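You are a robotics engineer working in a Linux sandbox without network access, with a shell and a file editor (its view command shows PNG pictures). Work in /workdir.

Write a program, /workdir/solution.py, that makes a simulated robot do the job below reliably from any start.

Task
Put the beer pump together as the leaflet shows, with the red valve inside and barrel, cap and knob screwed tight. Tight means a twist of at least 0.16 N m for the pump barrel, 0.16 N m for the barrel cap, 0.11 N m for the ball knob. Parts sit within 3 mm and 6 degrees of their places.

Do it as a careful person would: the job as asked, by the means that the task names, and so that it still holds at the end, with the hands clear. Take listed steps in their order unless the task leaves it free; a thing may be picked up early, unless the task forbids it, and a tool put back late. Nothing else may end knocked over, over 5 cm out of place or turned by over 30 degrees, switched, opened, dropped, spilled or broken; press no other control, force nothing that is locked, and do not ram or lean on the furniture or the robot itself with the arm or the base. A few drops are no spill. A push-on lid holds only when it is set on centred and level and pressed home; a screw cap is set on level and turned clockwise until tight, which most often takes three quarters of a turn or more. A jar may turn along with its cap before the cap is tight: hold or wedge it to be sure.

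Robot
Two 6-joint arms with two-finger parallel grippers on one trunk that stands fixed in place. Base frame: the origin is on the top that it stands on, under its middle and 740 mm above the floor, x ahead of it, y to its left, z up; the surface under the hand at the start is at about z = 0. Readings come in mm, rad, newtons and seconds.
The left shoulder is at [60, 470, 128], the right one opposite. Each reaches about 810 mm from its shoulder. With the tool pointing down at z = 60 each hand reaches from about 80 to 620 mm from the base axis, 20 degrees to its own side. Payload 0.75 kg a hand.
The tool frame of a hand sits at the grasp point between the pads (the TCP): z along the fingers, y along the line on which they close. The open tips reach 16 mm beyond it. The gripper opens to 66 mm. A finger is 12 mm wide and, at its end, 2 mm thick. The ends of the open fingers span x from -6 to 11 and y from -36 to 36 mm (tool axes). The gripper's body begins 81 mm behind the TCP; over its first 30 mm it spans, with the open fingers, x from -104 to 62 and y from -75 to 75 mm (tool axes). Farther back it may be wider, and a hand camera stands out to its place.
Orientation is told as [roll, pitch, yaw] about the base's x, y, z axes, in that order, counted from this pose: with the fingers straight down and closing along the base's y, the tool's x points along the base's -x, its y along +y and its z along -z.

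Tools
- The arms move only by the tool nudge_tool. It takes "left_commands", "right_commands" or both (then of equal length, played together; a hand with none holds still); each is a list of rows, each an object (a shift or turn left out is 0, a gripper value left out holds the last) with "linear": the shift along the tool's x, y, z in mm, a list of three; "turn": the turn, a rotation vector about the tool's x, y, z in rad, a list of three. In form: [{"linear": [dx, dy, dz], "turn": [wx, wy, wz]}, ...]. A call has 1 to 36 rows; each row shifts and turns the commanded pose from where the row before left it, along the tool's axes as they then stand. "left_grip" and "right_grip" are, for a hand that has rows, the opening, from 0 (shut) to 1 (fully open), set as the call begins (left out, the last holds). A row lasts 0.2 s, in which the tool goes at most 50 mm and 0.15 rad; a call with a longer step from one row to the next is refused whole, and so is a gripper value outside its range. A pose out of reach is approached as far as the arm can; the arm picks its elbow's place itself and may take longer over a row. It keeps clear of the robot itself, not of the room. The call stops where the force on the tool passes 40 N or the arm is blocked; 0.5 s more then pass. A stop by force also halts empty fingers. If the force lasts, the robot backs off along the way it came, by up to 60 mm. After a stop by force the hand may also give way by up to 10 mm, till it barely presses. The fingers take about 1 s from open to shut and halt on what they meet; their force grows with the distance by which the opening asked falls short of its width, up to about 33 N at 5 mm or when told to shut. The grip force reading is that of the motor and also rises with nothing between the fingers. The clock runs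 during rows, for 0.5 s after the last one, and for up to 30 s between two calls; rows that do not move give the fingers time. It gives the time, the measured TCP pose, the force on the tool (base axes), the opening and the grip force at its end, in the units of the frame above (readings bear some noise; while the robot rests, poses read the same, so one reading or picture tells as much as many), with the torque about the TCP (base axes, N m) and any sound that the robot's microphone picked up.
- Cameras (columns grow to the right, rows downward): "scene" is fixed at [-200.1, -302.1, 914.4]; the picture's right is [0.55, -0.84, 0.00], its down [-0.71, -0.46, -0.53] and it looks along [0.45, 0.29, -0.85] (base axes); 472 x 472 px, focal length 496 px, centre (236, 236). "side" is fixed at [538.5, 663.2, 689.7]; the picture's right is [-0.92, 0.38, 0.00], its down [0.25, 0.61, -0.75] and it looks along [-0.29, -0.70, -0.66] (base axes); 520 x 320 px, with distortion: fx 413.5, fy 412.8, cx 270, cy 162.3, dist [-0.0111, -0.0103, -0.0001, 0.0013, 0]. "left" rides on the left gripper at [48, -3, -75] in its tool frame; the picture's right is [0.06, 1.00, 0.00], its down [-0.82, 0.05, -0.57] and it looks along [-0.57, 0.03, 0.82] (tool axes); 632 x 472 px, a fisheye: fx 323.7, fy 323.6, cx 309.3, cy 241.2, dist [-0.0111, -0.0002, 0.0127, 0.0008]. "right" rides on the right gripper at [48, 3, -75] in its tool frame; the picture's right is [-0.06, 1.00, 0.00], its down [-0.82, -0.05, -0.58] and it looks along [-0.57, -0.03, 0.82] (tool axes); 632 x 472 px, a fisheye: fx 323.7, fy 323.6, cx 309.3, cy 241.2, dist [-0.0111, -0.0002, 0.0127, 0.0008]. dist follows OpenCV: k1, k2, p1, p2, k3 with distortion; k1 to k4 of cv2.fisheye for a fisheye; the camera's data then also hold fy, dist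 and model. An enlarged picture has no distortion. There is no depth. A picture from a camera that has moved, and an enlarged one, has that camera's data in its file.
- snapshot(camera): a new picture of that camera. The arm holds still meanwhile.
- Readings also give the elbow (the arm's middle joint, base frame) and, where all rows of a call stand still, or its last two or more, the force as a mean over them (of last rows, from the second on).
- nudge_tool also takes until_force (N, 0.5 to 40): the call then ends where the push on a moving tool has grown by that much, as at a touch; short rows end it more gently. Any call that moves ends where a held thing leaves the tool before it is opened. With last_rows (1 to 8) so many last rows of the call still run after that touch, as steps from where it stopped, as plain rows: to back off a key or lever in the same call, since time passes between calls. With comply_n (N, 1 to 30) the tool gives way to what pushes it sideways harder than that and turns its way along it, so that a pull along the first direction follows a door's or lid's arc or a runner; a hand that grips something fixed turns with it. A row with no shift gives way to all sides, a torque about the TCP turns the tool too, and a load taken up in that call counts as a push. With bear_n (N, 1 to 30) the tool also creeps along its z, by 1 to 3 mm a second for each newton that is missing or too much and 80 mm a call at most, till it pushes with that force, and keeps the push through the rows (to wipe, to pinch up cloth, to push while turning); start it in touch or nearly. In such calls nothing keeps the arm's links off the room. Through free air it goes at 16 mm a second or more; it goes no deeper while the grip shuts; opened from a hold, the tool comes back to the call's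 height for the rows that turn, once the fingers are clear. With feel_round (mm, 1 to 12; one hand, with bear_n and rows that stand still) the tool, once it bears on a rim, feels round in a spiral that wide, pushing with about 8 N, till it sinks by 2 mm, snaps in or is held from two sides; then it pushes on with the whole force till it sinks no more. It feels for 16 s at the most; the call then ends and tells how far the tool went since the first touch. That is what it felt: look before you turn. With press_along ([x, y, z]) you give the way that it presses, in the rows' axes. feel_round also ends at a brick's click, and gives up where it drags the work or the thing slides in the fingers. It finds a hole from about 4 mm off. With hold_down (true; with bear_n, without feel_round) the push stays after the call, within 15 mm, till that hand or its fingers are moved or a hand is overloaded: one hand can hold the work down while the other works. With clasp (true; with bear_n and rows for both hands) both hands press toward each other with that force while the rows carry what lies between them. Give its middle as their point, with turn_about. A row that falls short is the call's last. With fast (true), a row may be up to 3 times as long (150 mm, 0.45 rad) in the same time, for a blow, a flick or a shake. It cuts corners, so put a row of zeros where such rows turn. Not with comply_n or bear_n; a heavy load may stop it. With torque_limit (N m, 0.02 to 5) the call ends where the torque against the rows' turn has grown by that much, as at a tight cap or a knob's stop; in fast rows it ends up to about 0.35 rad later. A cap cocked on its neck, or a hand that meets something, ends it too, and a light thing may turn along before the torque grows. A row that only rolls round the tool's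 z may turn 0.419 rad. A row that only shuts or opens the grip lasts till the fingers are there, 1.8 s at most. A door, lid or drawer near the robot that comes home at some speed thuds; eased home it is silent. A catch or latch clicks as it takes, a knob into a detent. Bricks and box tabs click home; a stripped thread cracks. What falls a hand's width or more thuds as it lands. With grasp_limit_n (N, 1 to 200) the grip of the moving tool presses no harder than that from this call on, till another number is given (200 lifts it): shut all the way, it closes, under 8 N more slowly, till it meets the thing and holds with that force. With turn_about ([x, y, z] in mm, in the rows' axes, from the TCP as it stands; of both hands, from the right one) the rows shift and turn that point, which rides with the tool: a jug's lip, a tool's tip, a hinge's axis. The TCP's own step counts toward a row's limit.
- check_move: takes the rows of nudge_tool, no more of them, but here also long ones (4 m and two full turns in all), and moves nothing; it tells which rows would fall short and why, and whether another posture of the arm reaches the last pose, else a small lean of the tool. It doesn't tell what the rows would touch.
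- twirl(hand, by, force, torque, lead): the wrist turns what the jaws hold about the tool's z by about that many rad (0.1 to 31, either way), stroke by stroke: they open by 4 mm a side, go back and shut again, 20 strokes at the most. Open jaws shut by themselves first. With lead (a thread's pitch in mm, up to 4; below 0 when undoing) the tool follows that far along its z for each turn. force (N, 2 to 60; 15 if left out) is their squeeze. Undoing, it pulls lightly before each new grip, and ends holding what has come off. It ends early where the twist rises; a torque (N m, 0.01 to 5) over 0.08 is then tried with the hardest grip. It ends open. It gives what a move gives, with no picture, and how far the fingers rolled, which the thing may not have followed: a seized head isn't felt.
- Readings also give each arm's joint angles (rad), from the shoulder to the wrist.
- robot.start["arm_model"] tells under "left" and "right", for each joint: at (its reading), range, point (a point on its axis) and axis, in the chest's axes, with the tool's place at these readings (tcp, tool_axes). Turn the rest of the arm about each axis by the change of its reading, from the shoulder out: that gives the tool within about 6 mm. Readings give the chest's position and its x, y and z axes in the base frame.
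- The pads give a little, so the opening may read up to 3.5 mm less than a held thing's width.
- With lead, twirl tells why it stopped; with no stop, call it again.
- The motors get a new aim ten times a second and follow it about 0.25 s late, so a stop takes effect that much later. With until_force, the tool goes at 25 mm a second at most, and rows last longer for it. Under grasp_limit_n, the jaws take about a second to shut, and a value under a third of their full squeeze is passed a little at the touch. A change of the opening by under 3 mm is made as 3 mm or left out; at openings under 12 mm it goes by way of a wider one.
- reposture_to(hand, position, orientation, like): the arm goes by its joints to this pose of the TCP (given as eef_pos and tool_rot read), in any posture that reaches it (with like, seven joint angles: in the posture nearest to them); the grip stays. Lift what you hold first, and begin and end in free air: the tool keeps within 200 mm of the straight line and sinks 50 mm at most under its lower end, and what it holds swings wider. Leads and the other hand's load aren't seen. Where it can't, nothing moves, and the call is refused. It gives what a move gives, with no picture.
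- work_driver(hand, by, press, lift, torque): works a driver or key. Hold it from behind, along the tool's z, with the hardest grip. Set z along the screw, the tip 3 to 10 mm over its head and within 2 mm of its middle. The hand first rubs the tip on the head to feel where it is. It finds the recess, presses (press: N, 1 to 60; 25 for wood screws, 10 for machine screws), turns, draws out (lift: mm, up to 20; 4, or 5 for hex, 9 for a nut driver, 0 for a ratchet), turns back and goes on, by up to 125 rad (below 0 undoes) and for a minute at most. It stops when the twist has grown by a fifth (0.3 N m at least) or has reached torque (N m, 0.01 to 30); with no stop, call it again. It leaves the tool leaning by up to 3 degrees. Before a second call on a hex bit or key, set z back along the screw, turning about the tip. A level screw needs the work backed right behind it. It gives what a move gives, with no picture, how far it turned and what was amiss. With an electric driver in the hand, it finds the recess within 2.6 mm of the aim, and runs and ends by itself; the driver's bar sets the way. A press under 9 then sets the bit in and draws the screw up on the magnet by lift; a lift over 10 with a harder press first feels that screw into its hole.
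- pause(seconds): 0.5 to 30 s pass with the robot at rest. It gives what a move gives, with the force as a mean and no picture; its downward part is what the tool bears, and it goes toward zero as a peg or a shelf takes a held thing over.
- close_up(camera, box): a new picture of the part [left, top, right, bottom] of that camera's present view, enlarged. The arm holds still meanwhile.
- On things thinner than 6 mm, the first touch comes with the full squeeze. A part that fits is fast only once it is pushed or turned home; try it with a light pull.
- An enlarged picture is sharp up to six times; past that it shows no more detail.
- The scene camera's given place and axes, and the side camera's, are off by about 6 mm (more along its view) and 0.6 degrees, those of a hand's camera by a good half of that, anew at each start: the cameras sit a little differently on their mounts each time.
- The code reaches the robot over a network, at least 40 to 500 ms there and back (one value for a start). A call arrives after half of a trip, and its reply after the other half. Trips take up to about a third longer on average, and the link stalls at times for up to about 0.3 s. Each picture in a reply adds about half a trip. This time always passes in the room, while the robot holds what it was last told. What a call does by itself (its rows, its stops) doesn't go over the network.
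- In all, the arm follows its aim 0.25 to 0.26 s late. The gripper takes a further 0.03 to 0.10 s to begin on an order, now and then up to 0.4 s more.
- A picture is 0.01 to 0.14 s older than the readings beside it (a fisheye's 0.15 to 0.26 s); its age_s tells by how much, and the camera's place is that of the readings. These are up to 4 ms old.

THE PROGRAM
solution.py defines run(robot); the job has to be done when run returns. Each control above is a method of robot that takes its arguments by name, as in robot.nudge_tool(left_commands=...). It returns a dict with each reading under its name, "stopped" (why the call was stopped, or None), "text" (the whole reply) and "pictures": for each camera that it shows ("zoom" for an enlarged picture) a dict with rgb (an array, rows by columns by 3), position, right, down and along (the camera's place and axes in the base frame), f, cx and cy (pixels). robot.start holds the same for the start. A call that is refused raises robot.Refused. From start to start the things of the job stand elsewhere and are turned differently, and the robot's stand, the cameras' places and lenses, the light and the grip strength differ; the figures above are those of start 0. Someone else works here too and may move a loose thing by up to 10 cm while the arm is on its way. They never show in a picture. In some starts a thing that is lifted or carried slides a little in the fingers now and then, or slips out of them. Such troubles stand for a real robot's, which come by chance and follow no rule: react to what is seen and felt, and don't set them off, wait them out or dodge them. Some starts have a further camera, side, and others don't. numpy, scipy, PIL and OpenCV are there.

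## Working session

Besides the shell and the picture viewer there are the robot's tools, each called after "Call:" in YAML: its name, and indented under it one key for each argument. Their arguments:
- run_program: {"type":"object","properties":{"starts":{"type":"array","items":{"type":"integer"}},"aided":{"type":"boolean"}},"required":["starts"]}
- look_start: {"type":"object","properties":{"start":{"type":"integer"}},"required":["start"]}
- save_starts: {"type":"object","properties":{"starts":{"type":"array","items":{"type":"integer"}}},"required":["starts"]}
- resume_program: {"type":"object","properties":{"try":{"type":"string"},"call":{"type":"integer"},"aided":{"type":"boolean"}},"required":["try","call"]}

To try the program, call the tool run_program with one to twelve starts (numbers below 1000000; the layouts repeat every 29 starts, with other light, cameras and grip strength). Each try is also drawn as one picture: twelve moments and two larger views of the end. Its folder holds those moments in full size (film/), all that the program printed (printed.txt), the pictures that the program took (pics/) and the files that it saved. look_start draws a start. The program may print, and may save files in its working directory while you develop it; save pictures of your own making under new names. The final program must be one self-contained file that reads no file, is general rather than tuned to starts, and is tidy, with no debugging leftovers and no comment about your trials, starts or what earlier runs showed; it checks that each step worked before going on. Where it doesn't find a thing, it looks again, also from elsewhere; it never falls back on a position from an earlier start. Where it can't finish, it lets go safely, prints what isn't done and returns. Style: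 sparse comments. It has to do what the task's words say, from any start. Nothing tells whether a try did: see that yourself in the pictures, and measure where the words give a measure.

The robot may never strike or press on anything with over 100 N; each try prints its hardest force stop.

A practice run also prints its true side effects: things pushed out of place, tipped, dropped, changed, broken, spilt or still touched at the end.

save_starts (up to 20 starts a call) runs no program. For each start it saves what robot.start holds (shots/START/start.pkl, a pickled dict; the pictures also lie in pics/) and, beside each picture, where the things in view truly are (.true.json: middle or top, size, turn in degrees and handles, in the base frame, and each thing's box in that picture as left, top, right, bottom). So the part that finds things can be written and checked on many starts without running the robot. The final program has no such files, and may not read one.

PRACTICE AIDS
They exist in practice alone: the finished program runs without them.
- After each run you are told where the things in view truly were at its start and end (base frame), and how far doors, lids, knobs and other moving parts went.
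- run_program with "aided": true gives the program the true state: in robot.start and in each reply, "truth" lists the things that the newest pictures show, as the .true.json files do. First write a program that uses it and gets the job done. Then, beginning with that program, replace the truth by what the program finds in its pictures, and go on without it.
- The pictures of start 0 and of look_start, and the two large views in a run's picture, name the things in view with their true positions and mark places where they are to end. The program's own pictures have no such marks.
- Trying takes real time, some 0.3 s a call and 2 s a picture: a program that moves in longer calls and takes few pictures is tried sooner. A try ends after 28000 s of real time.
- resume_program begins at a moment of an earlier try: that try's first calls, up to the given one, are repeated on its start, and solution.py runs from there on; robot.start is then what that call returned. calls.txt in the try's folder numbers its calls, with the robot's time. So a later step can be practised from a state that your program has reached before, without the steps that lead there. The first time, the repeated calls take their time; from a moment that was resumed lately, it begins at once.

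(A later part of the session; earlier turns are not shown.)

Call:
run_program:
  starts: [2903,2904,2908,2911,2912,2913,2914,2918,2921,2922,2925,2927]

```text
start 2903: the program ran to its end; ended at 1385 s after 721 calls; force stops 0; side effects: none; picture: runs/050_start2903/film.png
truly, at the start (base frame, mm): check valve middle [154.0, 253.0, 12.0], turned 147.0 degrees; pump plunger middle [242.0, 126.0, 88.0], turned -151.0 degrees; pump barrel middle [278.0, -203.0, 21.0], turned 175.0 degrees; barrel cap middle [436.0, -64.0, 12.0], turned -131.0 degrees; ball knob middle [416.0, -282.0, 17.0], turned -15.0 degrees; beer pump body middle [243.0, 0.0, 42.0], turned -90.0 degrees; drying block middle [265.0, 245.0, 9.0], turned -90.0 degrees; leaflet middle [586.0, -125.0, 133.0], turned -90.0 degrees
truly, at the end (base frame, mm): check valve middle [114.0, 142.0, 83.0], turned 117.0 degrees; pump plunger middle [115.0, 142.0, 182.0], turned 101.0 degrees; pump barrel middle [115.0, 142.0, 137.0], turned 147.0 degrees; barrel cap middle [115.0, 142.0, 202.0], turned -17.0 degrees; ball knob middle [115.0, 142.0, 282.0], turned 130.0 degrees; drying block middle [265.0, 245.0, 9.0], turned -90.0 degrees; beer pump body middle [99.0, 136.0, 42.0], turned -69.0 degrees
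The check valve is in place.
The pump barrel is in place.
The pump plunger is in place.
The barrel cap is in place.
The ball knob is in place.

start 2904: the program ran to its end; ended at 1441 s after 724 calls; force stops 1, the hardest at 40 N; side effects: none; picture: runs/050_start2904/film.png
truly, at the start (base frame, mm): check valve middle [231.0, 272.0, 12.0], turned 38.0 degrees; pump plunger middle [286.0, 66.0, 88.0], turned 168.0 degrees; pump barrel middle [136.0, -112.0, 21.0], turned -166.0 degrees; barrel cap middle [424.0, -256.0, 12.0], turned 173.0 degrees; ball knob middle [276.0, -252.0, 17.0], turned 63.0 degrees; beer pump body middle [293.0, -50.0, 42.0], turned -90.0 degrees; drying block middle [315.0, 195.0, 9.0], turned -90.0 degrees; leaflet middle [586.0, -33.0, 133.0], turned -89.0 degrees
truly, at the end (base frame, mm): check valve middle [178.0, 114.0, 83.0], turned -36.0 degrees; pump plunger middle [178.0, 114.0, 182.0], turned -41.0 degrees; pump barrel middle [177.0, 114.0, 137.0], turned 129.0 degrees; barrel cap middle [177.0, 114.0, 202.0], turned 19.0 degrees; ball knob middle [178.0, 114.0, 282.0], turned 65.0 degrees; beer pump body middle [161.0, 109.0, 42.0], turned -73.0 degrees; drying block middle [315.0, 195.0, 9.0], turned -90.0 degrees
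The check valve is in place.
The pump barrel is in place.
The pump plunger is in place.
The barrel cap is in place.
The ball knob is in place.

start 2908: the program ran to its end; ended at 1450 s after 712 calls; force stops 0; side effects: none; picture: runs/050_start2908/film.png
truly, at the start (base frame, mm): check valve middle [227.0, 147.0, 12.0], turned 23.0 degrees; pump plunger middle [150.0, 268.0, 88.0], turned -15.0 degrees; pump barrel middle [170.0, -86.0, 21.0], turned -161.0 degrees; barrel cap middle [249.0, -266.0, 12.0], turned 101.0 degrees; ball knob middle [289.0, 90.0, 17.0], turned 172.0 degrees; leaflet middle [537.0, -5.0, 133.0], turned -88.0 degrees; beer pump body middle [193.0, 50.0, 42.0], turned -90.0 degrees; drying block middle [215.0, 295.0, 9.0], turned -90.0 degrees
truly, at the end (base frame, mm): check valve middle [108.0, 141.0, 83.0], turned -9.0 degrees; pump plunger middle [108.0, 141.0, 182.0], turned -104.0 degrees; pump barrel middle [109.0, 142.0, 137.0], turned 52.0 degrees; barrel cap middle [109.0, 142.0, 202.0], turned -132.0 degrees; ball knob middle [108.0, 141.0, 282.0], turned 129.0 degrees; drying block middle [215.0, 295.0, 9.0], turned -90.0 degrees; beer pump body middle [93.0, 135.0, 42.0], turned -68.0 degrees
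The check valve is in place.
The pump barrel is in place.
The pump plunger is in place.
The barrel cap is in place.
The ball knob is in place.

start 2911: the program ran to its end; ended at 1304 s after 715 calls; force stops 0; side effects: none; picture: runs/050_start2911/film.png
truly, at the start (base frame, mm): check valve middle [158.0, 140.0, 12.0], turned -170.0 degrees; pump plunger middle [337.0, 287.0, 88.0], turned 157.0 degrees; pump barrel middle [300.0, -249.0, 21.0], turned -163.0 degrees; barrel cap middle [139.0, -93.0, 12.0], turned -128.0 degrees; ball knob middle [174.0, -253.0, 17.0], turned 145.0 degrees; beer pump body middle [243.0, 100.0, 42.0], turned -90.0 degrees; leaflet middle [540.0, 16.0, 133.0], turned -100.0 degrees; drying block middle [265.0, 345.0, 9.0], turned -90.0 degrees; folded tea towel middle [610.0, -390.0, 8.0], turned -78.0 degrees
truly, at the end (base frame, mm): check valve middle [277.0, 121.0, 83.0], turned -177.0 degrees; pump plunger middle [276.0, 120.0, 182.0], turned 56.0 degrees; pump barrel middle [276.0, 120.0, 137.0], turned 89.0 degrees; barrel cap middle [276.0, 120.0, 202.0], turned 47.0 degrees; ball knob middle [276.0, 120.0, 282.0], turned -73.0 degrees; drying block middle [265.0, 345.0, 9.0], turned -90.0 degrees; beer pump body middle [261.0, 114.0, 42.0], turned -67.0 degrees
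The check valve is in place.
The pump barrel is in place.
The pump plunger is in place.
The barrel cap is in place.
The ball knob is in place.

start 2912: the program ran to its end; ended at 1716 s after 771 calls; force stops 0; side effects: none; picture: runs/050_start2912/film.png
truly, at the start (base frame, mm): check valve middle [288.0, 178.0, 12.0], turned -175.0 degrees; pump plunger middle [216.0, 182.0, 88.0], turned -10.0 degrees; pump barrel middle [160.0, -178.0, 21.0], turned 10.0 degrees; barrel cap middle [455.0, -146.0, 12.0], turned 22.0 degrees; ball knob middle [279.0, -170.0, 17.0], turned -178.0 degrees; beer pump body middle [293.0, 50.0, 42.0], turned -90.0 degrees; drying block middle [315.0, 295.0, 9.0], turned -90.0 degrees; leaflet middle [614.0, 145.0, 133.0], turned -103.0 degrees
truly, at the end (base frame, mm): check valve middle [172.0, 81.0, 83.0], turned 176.0 degrees; pump plunger middle [171.0, 80.0, 182.0], turned -91.0 degrees; pump barrel middle [172.0, 81.0, 137.0], turned -1.0 degrees; barrel cap middle [172.0, 81.0, 202.0], turned 102.0 degrees; ball knob middle [171.0, 80.0, 282.0], turned -101.0 degrees; drying block middle [315.0, 295.0, 9.0], turned -90.0 degrees; beer pump body middle [156.0, 75.0, 42.0], turned -69.0 degrees
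The check valve is in place.
The pump barrel is in place.
The pump plunger is in place.
The barrel cap is in place.
The ball knob is in place.

start 2913: the program ran to its end; ended at 1449 s after 733 calls; force stops 0; side effects: none; picture: runs/050_start2913/film.png
truly, at the start (base frame, mm): check valve middle [368.0, 322.0, 12.0], turned -34.0 degrees; pump plunger middle [329.0, 88.0, 88.0], turned -93.0 degrees; pump barrel middle [283.0, -305.0, 21.0], turned 46.0 degrees; barrel cap middle [405.0, -180.0, 12.0], turned 58.0 degrees; ball knob middle [121.0, -33.0, 17.0], turned -170.0 degrees; beer pump body middle [293.0, -50.0, 42.0], turned -90.0 degrees; drying block middle [315.0, 195.0, 9.0], turned -90.0 degrees; leaflet middle [554.0, 19.0, 133.0], turned -89.0 degrees
truly, at the end (base frame, mm): check valve middle [172.0, 135.0, 83.0], turned -100.0 degrees; pump plunger middle [172.0, 134.0, 182.0], turned 124.0 degrees; pump barrel middle [172.0, 135.0, 137.0], turned 58.0 degrees; barrel cap middle [172.0, 135.0, 202.0], turned -113.0 degrees; ball knob middle [172.0, 135.0, 282.0], turned -72.0 degrees; beer pump body middle [156.0, 129.0, 42.0], turned -71.0 degrees; drying block middle [315.0, 195.0, 9.0], turned -90.0 degrees
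The check valve is in place.
The pump barrel is in place.
The pump plunger is in place.
The barrel cap is in place.
The ball knob is in place.

start 2914: the program ran to its end; ended at 1495 s after 737 calls; force stops 0; side effects: none; picture: runs/050_start2914/film.png
truly, at the start (base frame, mm): check valve middle [281.0, 203.0, 12.0], turned -150.0 degrees; pump plunger middle [148.0, 179.0, 88.0], turned -180.0 degrees; pump barrel middle [149.0, 66.0, 21.0], turned -93.0 degrees; barrel cap middle [367.0, -160.0, 12.0], turned -177.0 degrees; ball knob middle [300.0, -35.0, 17.0], turned 177.0 degrees; beer pump body middle [243.0, 100.0, 42.0], turned -90.0 degrees; leaflet middle [467.0, 175.0, 133.0], turned -99.0 degrees; drying block middle [265.0, 345.0, 9.0], turned -90.0 degrees
truly, at the end (base frame, mm): check valve middle [53.0, 219.0, 83.0], turned 155.0 degrees; pump plunger middle [53.0, 219.0, 182.0], turned 88.0 degrees; pump barrel middle [53.0, 219.0, 137.0], turned -88.0 degrees; barrel cap middle [53.0, 219.0, 202.0], turned 87.0 degrees; ball knob middle [53.0, 219.0, 282.0], turned 123.0 degrees; drying block middle [265.0, 345.0, 9.0], turned -90.0 degrees; beer pump body middle [37.0, 215.0, 42.0], turned -74.0 degrees; leaflet middle [467.0, 175.0, 133.0], turned -99.0 degrees
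The check valve is in place.
The pump barrel is in place.
The pump plunger is in place.
The barrel cap is in place.
The ball knob is in place.

start 2918: the program ran to its end; ended at 1556 s after 829 calls; force stops 0; side effects: none; picture: runs/050_start2918/film.png
truly, at the start (base frame, mm): check valve middle [450.0, 326.0, 12.0], turned 48.0 degrees; pump plunger middle [140.0, 199.0, 88.0], turned -1.0 degrees; pump barrel middle [262.0, -259.0, 21.0], turned -87.0 degrees; barrel cap middle [203.0, -128.0, 12.0], turned 161.0 degrees; ball knob middle [332.0, -96.0, 17.0], turned -131.0 degrees; drying block middle [375.0, 289.0, 9.0], turned -79.0 degrees; leaflet middle [599.0, 167.0, 133.0], turned -81.0 degrees; beer pump body middle [243.0, 100.0, 42.0], turned -90.0 degrees; folded tea towel middle [610.0, -390.0, 8.0], turned -78.0 degrees
truly, at the end (base frame, mm): check valve middle [254.0, 139.0, 83.0], turned -173.0 degrees; pump plunger middle [254.0, 139.0, 182.0], turned -76.0 degrees; pump barrel middle [254.0, 139.0, 137.0], turned -64.0 degrees; barrel cap middle [254.0, 139.0, 202.0], turned 90.0 degrees; ball knob middle [254.0, 139.0, 282.0], turned -85.0 degrees; beer pump body middle [237.0, 136.0, 42.0], turned -78.0 degrees; drying block middle [375.0, 289.0, 9.0], turned -79.0 degrees
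The check valve is in place.
The pump barrel is in place.
The pump plunger is in place.
The barrel cap is in place.
The ball knob is in place.

start 2921: the program ran to its end; ended at 1551 s after 808 calls; force stops 1, the hardest at 40 N; side effects: none; picture: runs/050_start2921/film.png
truly, at the start (base frame, mm): check valve middle [232.0, 222.0, 12.0], turned 133.0 degrees; pump plunger middle [416.0, 32.0, 88.0], turned 59.0 degrees; pump barrel middle [418.0, -313.0, 21.0], turned -56.0 degrees; barrel cap middle [361.0, -108.0, 12.0], turned 73.0 degrees; ball knob middle [122.0, -110.0, 17.0], turned -73.0 degrees; beer pump body middle [293.0, 50.0, 42.0], turned -90.0 degrees; drying block middle [315.0, 295.0, 9.0], turned -90.0 degrees; leaflet middle [593.0, 171.0, 133.0], turned -80.0 degrees
truly, at the end (base frame, mm): check valve middle [250.0, 102.0, 83.0], turned 78.0 degrees; pump plunger middle [250.0, 101.0, 182.0], turned 57.0 degrees; pump barrel middle [249.0, 102.0, 137.0], turned 7.0 degrees; barrel cap middle [249.0, 102.0, 202.0], turned 97.0 degrees; ball knob middle [249.0, 102.0, 282.0], turned 130.0 degrees; drying block middle [315.0, 295.0, 9.0], turned -90.0 degrees; beer pump body middle [232.0, 100.0, 42.0], turned -83.0 degrees
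The check valve is in place.
The pump barrel is in place.
The pump plunger is in place.
The barrel cap is in place.
The ball knob is in place.

start 2922: the program ran to its end; ended at 1440 s after 758 calls; force stops 0; side effects: none; picture: runs/050_start2922/film.png
truly, at the start (base frame, mm): check valve middle [85.0, 212.0, 12.0], turned -1.0 degrees; pump plunger middle [147.0, 129.0, 88.0], turned 32.0 degrees; pump barrel middle [190.0, -278.0, 21.0], turned -142.0 degrees; barrel cap middle [366.0, -115.0, 12.0], turned -128.0 degrees; ball knob middle [197.0, -43.0, 17.0], turned 73.0 degrees; beer pump body middle [243.0, 100.0, 42.0], turned -90.0 degrees; leaflet middle [568.0, 174.0, 133.0], turned -103.0 degrees; drying block middle [265.0, 345.0, 9.0], turned -90.0 degrees; folded tea towel middle [610.0, -390.0, 8.0], turned -78.0 degrees
truly, at the end (base frame, mm): check valve middle [255.0, 132.0, 83.0], turned -56.0 degrees; pump plunger middle [255.0, 131.0, 182.0], turned 179.0 degrees; pump barrel middle [255.0, 132.0, 137.0], turned -70.0 degrees; barrel cap middle [255.0, 132.0, 202.0], turned -74.0 degrees; ball knob middle [255.0, 131.0, 282.0], turned -49.0 degrees; drying block middle [265.0, 345.0, 9.0], turned -90.0 degrees; beer pump body middle [239.0, 138.0, 42.0], turned -111.0 degrees
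The check valve is in place.
The pump barrel is in place.
The pump plunger is in place.
The barrel cap is in place.
The ball knob is in place.

start 2925: the program ran to its end; ended at 1300 s after 689 calls; force stops 0; side effects: none; picture: runs/050_start2925/film.png
truly, at the start (base frame, mm): check valve middle [125.0, 192.0, 12.0], turned -70.0 degrees; pump plunger middle [320.0, 351.0, 88.0], turned -166.0 degrees; pump barrel middle [116.0, -166.0, 21.0], turned 87.0 degrees; barrel cap middle [238.0, -73.0, 12.0], turned -50.0 degrees; ball knob middle [277.0, -257.0, 17.0], turned 77.0 degrees; beer pump body middle [243.0, 100.0, 42.0], turned -90.0 degrees; leaflet middle [495.0, 167.0, 133.0], turned -99.0 degrees; drying block middle [265.0, 345.0, 9.0], turned -90.0 degrees
truly, at the end (base frame, mm): check valve middle [221.0, 129.0, 83.0], turned -110.0 degrees; pump plunger middle [220.0, 128.0, 182.0], turned 75.0 degrees; pump barrel middle [220.0, 129.0, 137.0], turned 98.0 degrees; barrel cap middle [220.0, 129.0, 202.0], turned 90.0 degrees; ball knob middle [220.0, 128.0, 282.0], turned -170.0 degrees; drying block middle [265.0, 345.0, 9.0], turned -90.0 degrees; beer pump body middle [204.0, 132.0, 42.0], turned -101.0 degrees; leaflet middle [495.0, 167.0, 133.0], turned -99.0 degrees
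The check valve is in place.
The pump barrel is in place.
The pump plunger is in place.
The barrel cap is in place.
The ball knob is in place.

start 2927: the program ran to its end; ended at 1465 s after 738 calls; force stops 0; side effects: none; picture: runs/050_start2927/film.png
truly, at the start (base frame, mm): check valve middle [338.0, 327.0, 12.0], turned -80.0 degrees; pump plunger middle [128.0, -34.0, 88.0], turned 172.0 degrees; pump barrel middle [310.0, -179.0, 21.0], turned 91.0 degrees; barrel cap middle [280.0, -311.0, 12.0], turned 70.0 degrees; ball knob middle [235.0, -134.0, 17.0], turned -7.0 degrees; beer pump body middle [243.0, 0.0, 42.0], turned -90.0 degrees; leaflet middle [530.0, 50.0, 133.0], turned -87.0 degrees; drying block middle [265.0, 245.0, 9.0], turned -90.0 degrees; folded tea towel middle [610.0, -490.0, 8.0], turned -78.0 degrees
truly, at the end (base frame, mm): check valve middle [128.0, 205.0, 83.0], turned -139.0 degrees; pump plunger middle [127.0, 204.0, 182.0], turned 0.0 degrees; pump barrel middle [127.0, 204.0, 137.0], turned 120.0 degrees; barrel cap middle [127.0, 204.0, 202.0], turned -48.0 degrees; ball knob middle [127.0, 204.0, 282.0], turned 128.0 degrees; beer pump body middle [112.0, 198.0, 42.0], turned -67.0 degrees; drying block middle [265.0, 245.0, 9.0], turned -90.0 degrees
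The check valve is in place.
The pump barrel is in place.
The pump plunger is in place.
The barrel cap is in place.
The ball knob is in place.
```

```bash
cd /workdir && cmp solution.py old/final_050.py && echo same && wc -l solution.py && ls runs | grep '^050' && for s in 2904 2921; do echo == $s; ls runs/050_start$s; cat runs/050_start$s/printed.txt | tail -30; grep -n -i -E 'force|stop' runs/050_start$s/calls.txt | head -40; done
```

```text
same
2026 solution.py
050_start2903
050_start2904
050_start2908
050_start2911
050_start2912
050_start2913
050_start2914
050_start2918
050_start2921
050_start2922
050_start2925
050_start2927
== 2904
calls.txt
film
film.png
pics
printed.txt
solution.py
The check valve is in place.
The pump barrel is in place.
The pump plunger is in place.
The barrel cap is in place.
The ball knob is in place.
== 2921
calls.txt
film
film.png
pics
printed.txt
solution.py
The check valve is in place.
The pump barrel is in place.
The pump plunger is in place.
The barrel cap is in place.
The ball knob is in place.
```

```bash
cd /workdir && cat solution.py | head -400
```

```text
"""Assembles the beer pump: valve, barrel, plunger, cap and knob, in the leaflet's order."""
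import copy
from collections import namedtuple
from functools import cached_property

import cv2
import numpy as np
from scipy.optimize import least_squares
from scipy.spatial import ConvexHull
from scipy.spatial.distance import cdist
from scipy.spatial.transform import Rotation


class Trouble(Exception):
    """A step didn't work out; the caller may look again and retry."""


# ---------------------------------------------------------------- geometry

UP = np.array([0.0, 0.0, 1.0])
DOWNWARD = np.diag([-1.0, 1.0, -1.0])
ALL_ROUND = np.arange(24) * np.pi / 12


def vec(*a):
    return np.array(a, float)


def norm(v):
    return float(np.linalg.norm(v))


def unit(v):
    v = np.asarray(v, float)
    return v / (np.linalg.norm(v, axis=-1, keepdims=True) + 1e-12)


def rot(v):
    return cv2.Rodrigues(np.asarray(v, float))[0]


def rotvec(R):
    return Rotation.from_matrix(R).as_rotvec()


def heading(a):
    return vec(np.cos(a), np.sin(a), 0.0)


def bearing(v):
    return float(np.arctan2(v[1], v[0]))


def angle(a, b):
    return float(np.arccos(np.clip(unit(a) @ unit(b), -1, 1)))


def swing(a, b):
    """The smallest rotation that takes direction a to direction b."""
    a, b = unit(a), unit(b)
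    c = np.cross(a, b)
    if norm(c) < 1e-9 and a @ b < 0:
        return rot(np.pi * unit(np.cross(a, vec(1, 0, 0) if abs(a[2]) > 0.5 else UP)))
    return rot(unit(c) * np.arctan2(norm(c), a @ b))


class Pose:
    def __init__(self, p=(0, 0, 0), R=None):
        self.p = np.array(p, float)
        self.R = np.eye(3) if R is None else np.array(R, float)

    def __matmul__(self, o):
        return Pose(self.p + self.R @ o.p, self.R @ o.R)

    def __call__(self, x):
        return np.asarray(x, float) @ self.R.T + self.p

    def inv(self):
        return Pose(-self.R.T @ self.p, self.R.T)

    def moved(self, d):
        return Pose(self.p + d, self.R)

    def at(self, height):
        return self.p + height * self.R[:, 2]

    @property
    def z(self):
        return self.R[:, 2]


def nudged(pose, d):
    return Pose(pose.p + d[:3], rot(d[3:]) @ pose.R)


def offset(pose, base):
    return np.r_[pose.p - base.p, rotvec(pose.R @ base.R.T)]


def spun(pose, turns):
    return [Pose(pose.p, pose.R @ rot(UP * a)) for a in turns]


def segment_distance(X, a, b):
    t = np.clip((X - a) @ (b - a) / ((b - a) @ (b - a)), 0, 1)
    return np.linalg.norm(X - a - t[..., None] * (b - a), axis=-1)


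def tool_axes(yaw, lean=0.0):
    """Fingers down, the camera looking toward yaw; lean tips the fingers toward yaw as well."""
    return rot(UP * yaw) @ rot([0, -lean, 0]) @ DOWNWARD


# ---------------------------------------------------------------- an arm's joints

SIDE = {"left": 1.0, "right": -1.0}
UPPER, FORE, HAND, CRANK = 305.85, 300.0, 199.7, 0.1958
Q_LOW = vec(-3.05, -1.81, 0.04, -3.05, 0.25, -3.05)
Q_HIGH = vec(3.05, 1.22, 3.10, 3.05, 2.19, 3.05)


def shoulder(hand):
    return vec(60.0, 470.0 * SIDE[hand], 128.0)


def about(axis, a):
    R = np.zeros(np.shape(a) + (3, 3))
    i, j = (axis + 1) % 3, (axis + 2) % 3
    R[..., axis, axis] = 1
    R[..., i, i] = R[..., j, j] = np.cos(a)
    R[..., j, i] = np.sin(a)
    R[..., i, j] = -np.sin(a)
    return R


def chain(hand, q):
    """For one posture or many: the tool's place and axes, the elbow, the wrist and the joints' axes."""
    s = -SIDE[hand]
    R0 = about(2, s * q[..., 0])
    elbow = shoulder(hand) + UPPER * (R0 @ about(1, q[..., 1] + CRANK))[..., 2]
    R1 = R0 @ about(1, q[..., 1] + q[..., 2]) @ about(2, s * q[..., 3])
    wrist = elbow + FORE * R1[..., 2]
    R = R1 @ about(1, q[..., 4]) @ about(2, s * q[..., 5])
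    axes = np.stack([s * R0[..., 2], R0[..., 1], R0[..., 1], s * R1[..., 2], R1[..., 1], s * R[..., 2]], -2)
    return wrist + HAND * R[..., 2], R, elbow, wrist, axes


def forward(hand, q):
    return Pose(*chain(hand, np.asarray(q, float))[:2])


def gravity(hand, q, load=0.0):
    """Roughly the torque about each joint (N m) of the arm's weight and of a load on the TCP (N)."""
    p, R, elbow, wrist, axes = chain(hand, q)
    masses = ((1.0, elbow, 2), (0.9, wrist, 3), (0.7, p + R @ vec(-15, 0, -100), 6), (load / 9.81, p, 6))
    origins = np.stack([p * 0 + shoulder(hand)] * 2 + [elbow] + [wrist] * 3, -2)
    return sum(-9.81e-3 * m * np.cross(axes, x[..., None, :] - origins)[..., 2] * (np.arange(6) < n)
               for m, x, n in masses)


def inverse(hand, p, R, flipped=False):
    """The elbow-up posture for one pose or many; NaN where the arm is too short."""
    s, f = -SIDE[hand], -1 if flipped else 1
    x, y, z = np.moveaxis(p - HAND * R[..., 2] - shoulder(hand), -1, 0)
    d = np.sqrt(x * x + y * y + z * z)
    d = np.where((d > 100) & (d < UPPER + FORE - 0.2), d, np.nan)
    head, dip = np.arctan2(y, x), np.arctan2(np.hypot(x, y), z)
    a = dip - np.arccos((UPPER ** 2 + d * d - FORE ** 2) / (2 * UPPER * d))
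    b = dip + np.arccos((FORE ** 2 + d * d - UPPER ** 2) / (2 * FORE * d))
    M = about(1, -b) @ about(2, -head) @ R
    return np.stack([s * head, a - CRANK, b - a + CRANK, s * np.arctan2(f * M[..., 1, 2], f * M[..., 0, 2]),
                     f * np.arccos(np.clip(M[..., 2, 2], -1, 1)), s * np.arctan2(f * M[..., 2, 1], -f * M[..., 2, 0])], -1)


def leeway(q):
    """How far a posture is from the joints' limits and from a stretched elbow (rad)."""
    return np.nan_to_num(np.minimum(np.minimum(q - Q_LOW, Q_HIGH - q).min(-1), (q[..., 2] - 0.33) / 2), nan=-1.0)


# ---------------------------------------------------------------- pictures

class View:
    """A picture with its lens; `at` is the camera's pose in the frame that things are fitted in."""

    def __init__(self, pic, at=None):
        self.rgb = pic["rgb"]
        self.h, self.w = self.rgb.shape[:2]
        self.f = float(pic["f"])
        self.scale = vec(self.f, pic.get("fy", self.f))
        self.centre = vec(pic["cx"], pic["cy"]) - 0.5
        self.model, self.dist = pic.get("model"), pic.get("dist")
        self.told = Pose(pic["position"], rot(rotvec(np.c_[pic["right"], pic["down"], pic["along"]])))
        self.at = at or self.told
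        # For every fourth pixel, how far off the nearest thing is that stands in the way.
        self.front = np.full((self.h // 4 + 2, self.w // 4 + 2), np.inf)

    def project(self, X):
        x = (np.asarray(X, float) - self.at.p) @ self.at.R
        if self.model != "fisheye":
            return x[..., :2] / np.maximum(x[..., 2:], 1.0) * self.scale + self.centre
        r = np.hypot(x[..., 0], x[..., 1]) + 1e-9
        t = np.minimum(np.arctan2(r, x[..., 2]), 1.6)
        return x[..., :2] * (t * self.bulge(t) / r)[..., None] * self.scale + self.centre

    def bulge(self, t):
        s, k = t * t, self.dist
        return 1 + s * (k[0] + s * (k[1] + s * (k[2] + s * k[3])))

    def ray(self, px):
        u = (np.asarray(px, float) - self.centre) / self.scale
        if self.model != "fisheye":
            return unit(np.concatenate([u, np.ones_like(u[..., :1])], -1)) @ self.at.R.T
        d = t = np.linalg.norm(u, axis=-1, keepdims=True) + 1e-9
        for _ in range(5):
            t = d / self.bulge(t)
        return np.concatenate([u * np.sin(t) / d, np.cos(t)], -1) @ self.at.R.T

    def on_level(self, px, z):
        d = self.ray(px)
        return self.at.p + d * (z - self.at.p[2]) / np.minimum(d[..., 2:], -1e-3)

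    def behind(self, balls=(), hulls=()):
        """The same view with these balls and convex things standing in it."""
        rays = self.ray(4.0 * np.moveaxis(np.indices(self.front.shape)[::-1], 0, -1))
        front = np.where(rays @ self.at.z > 0.5, self.front, 0.0)
        for ball in balls:
            to = ball[:3] - self.at.p
            along = rays @ to
            gap = ball[3] ** 2 - to @ to + along ** 2
            hit = (gap > 0) & (along > 0)
            front[hit] = np.minimum(front[hit], along[hit] - np.sqrt(gap[hit]))
        for corners in hulls:
            front = np.minimum(front, entry(ConvexHull(corners).equations, self.at.p, rays))
        out = copy.copy(self)
        out.front = front
        return out

    def shows(self, px, distance=1e4):
        ok = (px[..., 0] >= 3) & (px[..., 0] < self.w - 4) & (px[..., 1] >= 3) & (px[..., 1] < self.h - 4)
        i = np.where(ok[..., None], np.round(px / 4), 0).astype(int)
        return ok & (self.front[i[..., 1], i[..., 0]] > distance)

    def sees(self, X):
        return self.shows(self.project(X), np.linalg.norm(X - self.at.p, axis=-1))

    @cached_property
    def smooth(self):
        return cv2.GaussianBlur(self.rgb.astype(np.float32), (0, 0), 0.9)

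    @cached_property
    def tones(self):
        """Per pixel: darkness, redness against greenness, and paleness."""
        r, g, b = np.moveaxis(self.smooth, 2, 0)
        grey = (r + g + b) / 3
        return np.dstack([-grey, (r - g) * 1.5, (b - 0.6 * r) * 1.8]) / (float(np.percentile(grey, 80)) + 10)


def entry(faces, eye, rays):
    """How far along each ray a convex solid begins; infinite where the ray misses it."""
    slope = rays @ faces[:, :3].T + 1e-12
    t = -(eye @ faces[:, :3].T + faces[:, 3]) / slope
    enter, leave = np.where(slope < 0, t, -np.inf).max(-1), np.where(slope > 0, t, np.inf).min(-1)
    return np.where((enter < leave) & (leave > 0), enter, np.inf)


def sample(img, px):
    px = np.asarray(px, np.float32)
    flat = px.reshape(-1, 2)
    flat = np.concatenate([flat, np.zeros((500 - len(flat) % 500, 2), np.float32)]).reshape(-1, 500, 2)
    out = cv2.remap(img, flat, None, cv2.INTER_LINEAR, borderMode=cv2.BORDER_REPLICATE)
    return out.reshape((-1,) + img.shape[2:])[:px.size // 2].reshape(px.shape[:-1] + img.shape[2:])


# ---------------------------------------------------------------- shapes and their edges

AIR, PLAIN, RED, GREEN, BLACK, SHADE, MIRROR, WHITE = range(8)


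class Shape:
    """A solid made of turned pieces, rods, balls and rounded bars; its edge points lie `grain` apart."""

    def __init__(self, grain=2.5):
        self.solids, self.rings, self.rods, self.balls = [], [], [], []
        self.grain, self.floor = grain, -1.0

    def turned(self, stuff, outline, bore=0.0, rings=None, sides=True):
        o = np.array(outline, float)
        zs = o[:, 1] + 1e-4 * np.arange(len(o))

        def inside(X, e):
            r, z = np.hypot(X[..., 0], X[..., 1]), X[..., 2]
            reach = np.minimum(np.interp(z - e, zs, o[:, 0]), np.interp(z + e, zs, o[:, 0]))
            return (z > zs[0] + e) & (z < zs[-1] - e) & (r < reach - e) & (r > (bore + e if bore else -1))
        wide = o[:, 0].max()
        self.solids.append((stuff, inside, vec(-wide, -wide, zs[0]), vec(wide, wide, zs[-1])))
        self.rings += [(r, z * UP, False) for r, z in (o if rings is None else o[list(rings)])]
        if sides:
            self.rods += [(a[1] * UP, b[1] * UP, a[0], b[0]) for a, b in zip(o, o[1:]) if b[1] - a[1] > 2.5]
        return self

    def crease(self, *rings):
        self.rings += [(r, z * UP, True) for r, z in rings]
        return self

    def rod(self, stuff, a, b, ra, rb, edges=True):
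        a, b = vec(*a), vec(*b)

        def inside(X, e):
            t = np.clip((X - a) @ (b - a) / ((b - a) @ (b - a)), 0, 1)
            return np.linalg.norm(X - a - t[..., None] * (b - a), axis=-1) < ra + (rb - ra) * t - e
        self.solids.append((stuff, inside, np.minimum(a - ra, b - rb), np.maximum(a + ra, b + rb)))
        if edges:
            self.rods.append((a, b, ra, rb))
        return self

    def ball(self, stuff, c, r):
        c = vec(*c)
        self.solids.append((stuff, lambda X, e: np.linalg.norm(X - c, axis=-1) < r - e, c - r, c + r))
        self.balls.append((c, r))
        return self

    def bar(self, stuff, c, half, r):
        c, core = vec(*c), vec(*half) - r
        self.solids.append((stuff, lambda X, e: np.linalg.norm(np.maximum(np.abs(X - c) - core, 0), axis=-1) < r - e,
                            c - half, c + half))
        for k in range(3):
            for s in ((1, 1), (1, -1), (-1, 1), (-1, -1)):
                self.rods.append((c + core * np.insert(s, k, -1), c + core * np.insert(s, k, 1), r, r))
        return self

    def joined(self, other, d):
        out = Shape(self.grain)
        out.solids = self.solids + [(stuff, lambda X, e, inside=inside: inside(X - d, e), low + d, high + d)
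                                    for stuff, inside, low, high in other.solids]
        out.rings = self.rings + [(r, c + d, crease) for r, c, crease in other.rings]
        out.rods = self.rods + [(a + d, b + d, ra, rb) for a, b, ra, rb in other.rods]
        out.balls = self.balls + [(c + d, r) for c, r in other.balls]
        return out

    def above(self, floor):
        out = copy.copy(self)
        out.floor = floor
        return out

    def circle(self, r, c, F=np.eye(3)):
        a = np.linspace(0, 2 * np.pi, max(int(6.3 * r / self.grain), 12), endpoint=False)
        return c + np.c_[r * np.cos(a), r * np.sin(a), 0 * a] @ F.T, np.c_[-np.sin(a), np.cos(a), 0 * a] @ F.T

    def outline(self, eye):
        """Candidate edge points as seen from eye: places, tangents and whether each is a crease."""
        pieces = [(*self.circle(r, c), crease) for r, c, crease in self.rings]
        for a, b, ra, rb in self.rods:
            u, n = unit(b - a), max(int(norm(b - a) / self.grain), 2)
            along = (eye - a) @ u
            out = eye - a - along * u
            c = (ra + (rb - ra) * along / norm(b - a)) / (norm(out) + 1e-6)
            for s in (1, -1) if abs(c) < 1 else ():
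                w = c * unit(out) + s * np.sqrt(1 - c * c) * np.cross(u, unit(out))
                run = b - a + (rb - ra) * w
                pieces.append((a + ra * w + (np.arange(n)[:, None] + 0.5) / n * run, np.tile(unit(run), (n, 1)), False))
        for c, r in self.balls:
            k = min(r / norm(eye - c), 1.0)
            pieces.append((*self.circle(r * np.sqrt(1 - k * k), c + r * k * unit(eye - c), swing(UP, eye - c)), False))
        X, T, C = zip(*pieces)
        return np.concatenate(X), np.concatenate(T), np.repeat(C, [len(x) for x in X])

    def first_hit(self, X, toward, steps, e):
        stuff = np.zeros((len(X), len(steps)), np.uint8)
        slope = 1 / np.where(np.abs(toward) < 1e-9, 1e-9, toward)
        for s, inside, low, high in self.solids:
            a, b = (low - X) * slope, (high - X) * slope
            near, far = np.minimum(a, b).max(1), np.maximum(a, b).min(1)
            rows = np.nonzero(near < far)[0]
            i, k = np.nonzero((steps > near[rows, None]) & (steps < far[rows, None]))
            hit = inside(X[rows[i]] + steps[k, None] * toward[rows[i]], e)
            stuff[rows[i[hit]], k[hit]] = s
        return stuff[np.arange(len(X)), np.argmax(stuff > 0, 1)]

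    def edges(self, eye):
        """The visible edges: place, sideways direction, foreshortening, and the stuff on either side."""
        X, T, C = self.outline(eye)
        toward = unit(eye - X)
        far = np.r_[np.arange(240, 24, -4.0), np.arange(24, 4, -1.0), np.arange(4, -0.1, -0.5)]
        free = self.first_hit(X, toward, far, 0.2) == AIR
        span = np.linalg.norm(np.cross(T, toward), axis=1)
        i = np.nonzero(free & (span > 0.2) & (X[:, 2] > self.floor))[0]
        N = unit(np.cross(T[i], toward[i]))
        plus, minus = (self.first_hit(X[i] + s * 0.6 * N, toward[i], np.r_[far, -far[-2::-1]], 0.0) for s in (1, -1))
        use = (plus != minus) | C[i]
        return X[i][use], N[use], span[i][use], plus[use], minus[use]


def contrast(plus, minus):
    """For each edge, the mix of tones that rises across it; all zero where the way isn't known."""
    out = np.zeros((len(plus), 3))
    top, s = np.maximum(plus, minus), np.where(plus > minus, 1.0, -1.0)
    for stuff, channel, sign in ((SHADE, 0, 1), (BLACK, 0, 1), (GREEN, 1, -1), (RED, 1, 1), (WHITE, 2, 1)):
        m = (top == stuff) & (plus != minus)
        out[m, channel] = sign * s[m]
    return out
```

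```bash
cd /workdir && head -8 runs/050_start2904/calls.txt | cut -c1-250; wc -l runs/050_start2904/calls.txt; tail -45 runs/050_start2904/calls.txt | cut -c1-250
```

```text
1 12.1 s close_up
2 19.1 s nudge_tool
3 21.6 s nudge_tool
4 23.1 s pause
5 23.3 s snapshot
6 33.7 s close_up
7 41.2 s nudge_tool
8 42.6 s pause
724 runs/050_start2904/calls.txt
680 1376.1 s pause
681 1377.5 s nudge_tool
682 1378.9 s pause
683 1380.4 s nudge_tool
684 1381.8 s pause
685 1383.0 s nudge_tool
686 1384.4 s pause
687 1385.3 s nudge_tool
688 1386.7 s pause
689 1388.0 s nudge_tool
690 1389.5 s pause
691 1390.8 s nudge_tool
692 1392.1 s nudge_tool
693 1393.1 s nudge_tool
694 1394.5 s pause
695 1395.8 s nudge_tool
696 1396.8 s nudge_tool
697 1397.8 s nudge_tool
698 1398.7 s nudge_tool
699 1399.6 s nudge_tool
700 1400.7 s nudge_tool
701 1401.6 s nudge_tool
702 1402.5 s nudge_tool
703 1403.6 s nudge_tool
704 1404.5 s nudge_tool
705 1405.5 s nudge_tool
706 1406.4 s nudge_tool
707 1407.3 s nudge_tool
708 1408.4 s nudge_tool
709 1409.4 s nudge_tool
710 1410.4 s nudge_tool
711 1411.3 s nudge_tool
712 1412.6 s nudge_tool
713 1414.0 s pause
714 1415.4 s nudge_tool
715 1416.8 s pause
716 1418.5 s nudge_tool
717 1419.8 s nudge_tool
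718 1421.2 s pause
719 1423.0 s nudge_tool
720 1427.2 s nudge_tool
721 1435.0 s nudge_tool
722 1436.4 s pause
723 1436.6 s close_up
724 1440.8 s nudge_tool
```

View /workdir/runs/050_start2904/film.png

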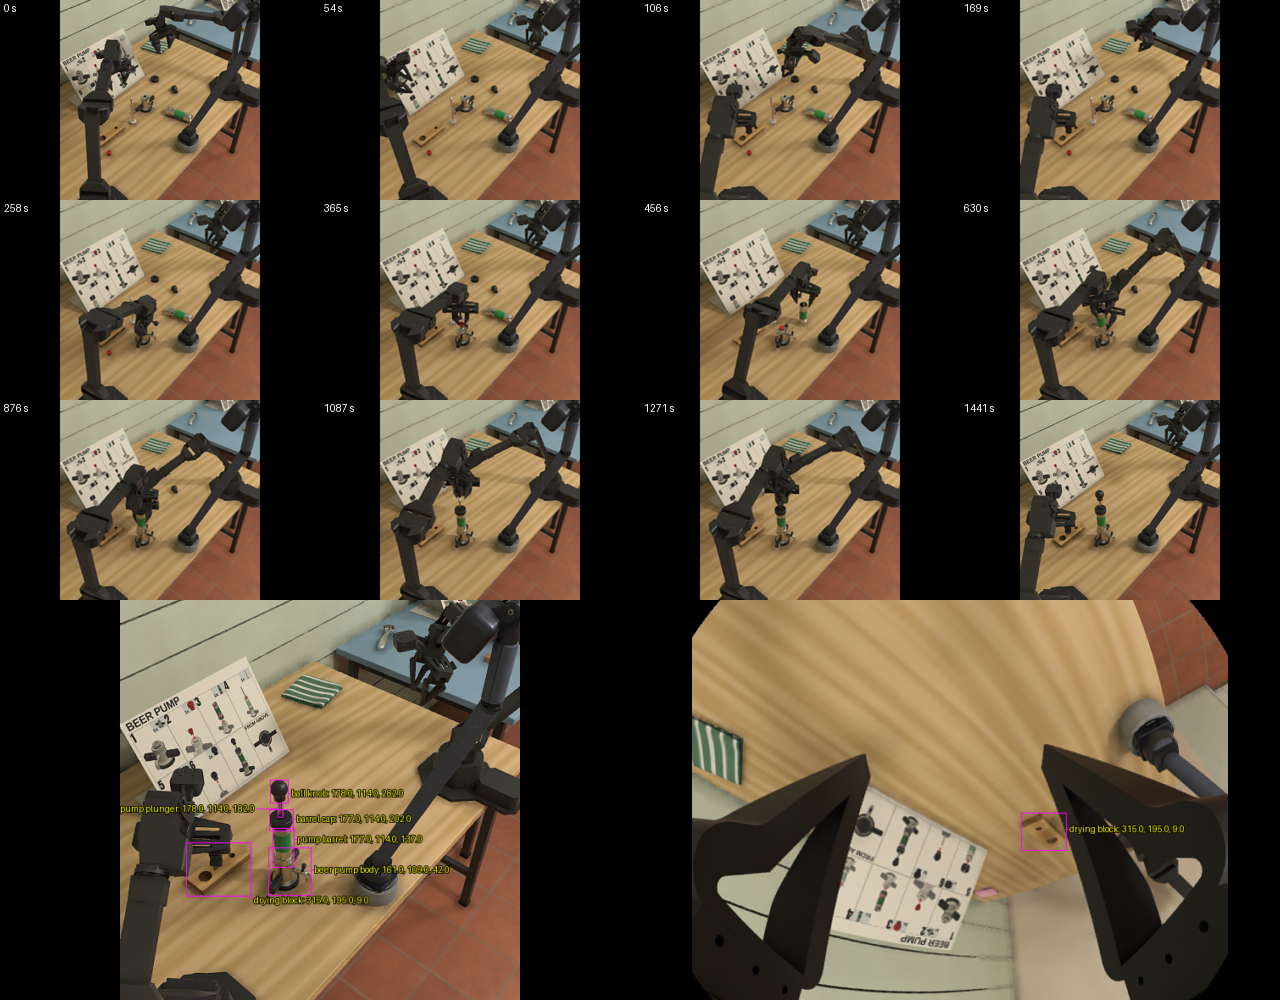

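View /workdir/runs/050_start2921/film.png

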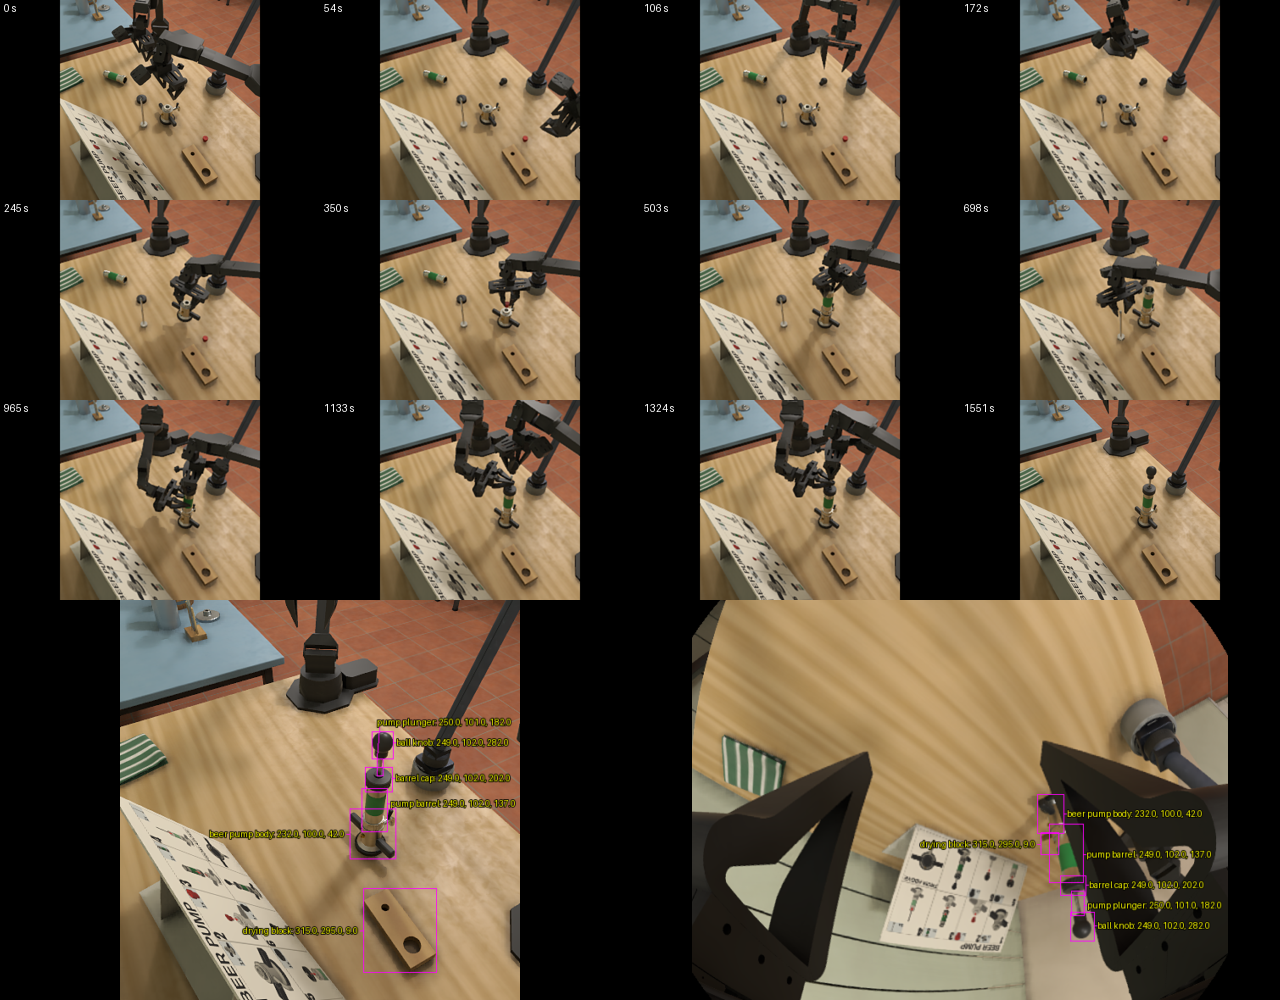

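```bash
cd /workdir && ls runs | sed 's/.*_start//' | sort -n | uniq | tr '\n' ' '; echo; ls shots 2>/dev/null | sort -n | tr '\n' ' '; echo; ls runs | grep '^048' | sed 's/.*_start//' | awk '{printf "%s(%d) ", $1, $1%29}'; echo; grep -n '#' solution.py | grep -v -- '-----' | cut -c1-170; grep -n -E 'open\(|truth|imwrite|pickle|np\.save|np\.load' solution.py; python3 -m pyflakes solution.py 2>&1 | head
```

```text
0 1 2 3 4 5 6 7 8 9 10 11 12 13 14 15 16 17 18 19 20 21 22 23 24 25 26 27 28 29 30 31 34 35 36 38 39 45 49 57 67 74 2903 2904 2908 2911 2912 2913 2914 2918 2921 2922 2925 2927 
0 1 2 3 4 5 6 7 8 9 10 11 12 13 14 15 16 17 18 19 20 21 22 23 24 25 26 27 28 
28(28) 29(0) 30(1) 31(2) 34(5) 35(6) 36(7) 39(10) 45(16) 49(20) 57(28) 67(9) 
194:        # For every fourth pixel, how far off the nearest thing is that stands in the way.
414:        # Black hardly shows on black, or against the black robot behind it.
458:# info: about the pose's shift and turn; shown: the part of the edges that is in sight;
459:# share: the part of those that was found; score: their length, less some of those not found.
540:# A patch of colour by which a thing is first noticed: where on it and within what reach, its least and greatest
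541:# area, and the gaps that it may have.
543:# Where a part goes: the height of its lower end, the rise from there at which it first rests, and how high it is
544:# hidden; for each tight fit on the way, the rise at which it enters and those to which it is then lowered in turn;
545:# its thread's pitch, and the twist that ends a stroke.
632:# What may differ between the readings and the true arm: joint zeros, give under weight, camera mount, foot.
635:# How far the joints trail their aims: by friction (rad), under the arm's weight and under a push (rad per N m).
745:    # ---- moving
849:        # An empty hand takes longer trips high, over whatever may have been moved since it was seen.
856:        # A load may slide down in the fingers, so it gets more room where there is some.
935:    # ---- looking
1008:            # The tool's place is read nearly right in the middle of the work space.
1026:# The leaflet is a tent of card: half its depth, half its width, and its height.
1366:        # The knob hides its own neck, so its tilt doesn't show.
1410:# One way to apply a grip: how good it is, the tool's pose, and the part's.
1572:# How far the wrist rolls either way, and the places tried when a part doesn't go in (mm).
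1575:# The push while screwing (N), and the highest that a seated part may seem to sit (mm).
1584:        # How much too high a part's rise may read; each thread that a part comes to rest on tells it anew.
1604:    # ---- where to work
1694:    # ---- getting a part into the upper hand
1726:    # ---- setting it on
1818:    # ---- screwing it tight
1861:            # The pads creep down as they turn, so the part is no lower than its pitch says.
1905:    # ---- checking
1968:    # ---- the whole job
python3.13: No module named pyflakes
```

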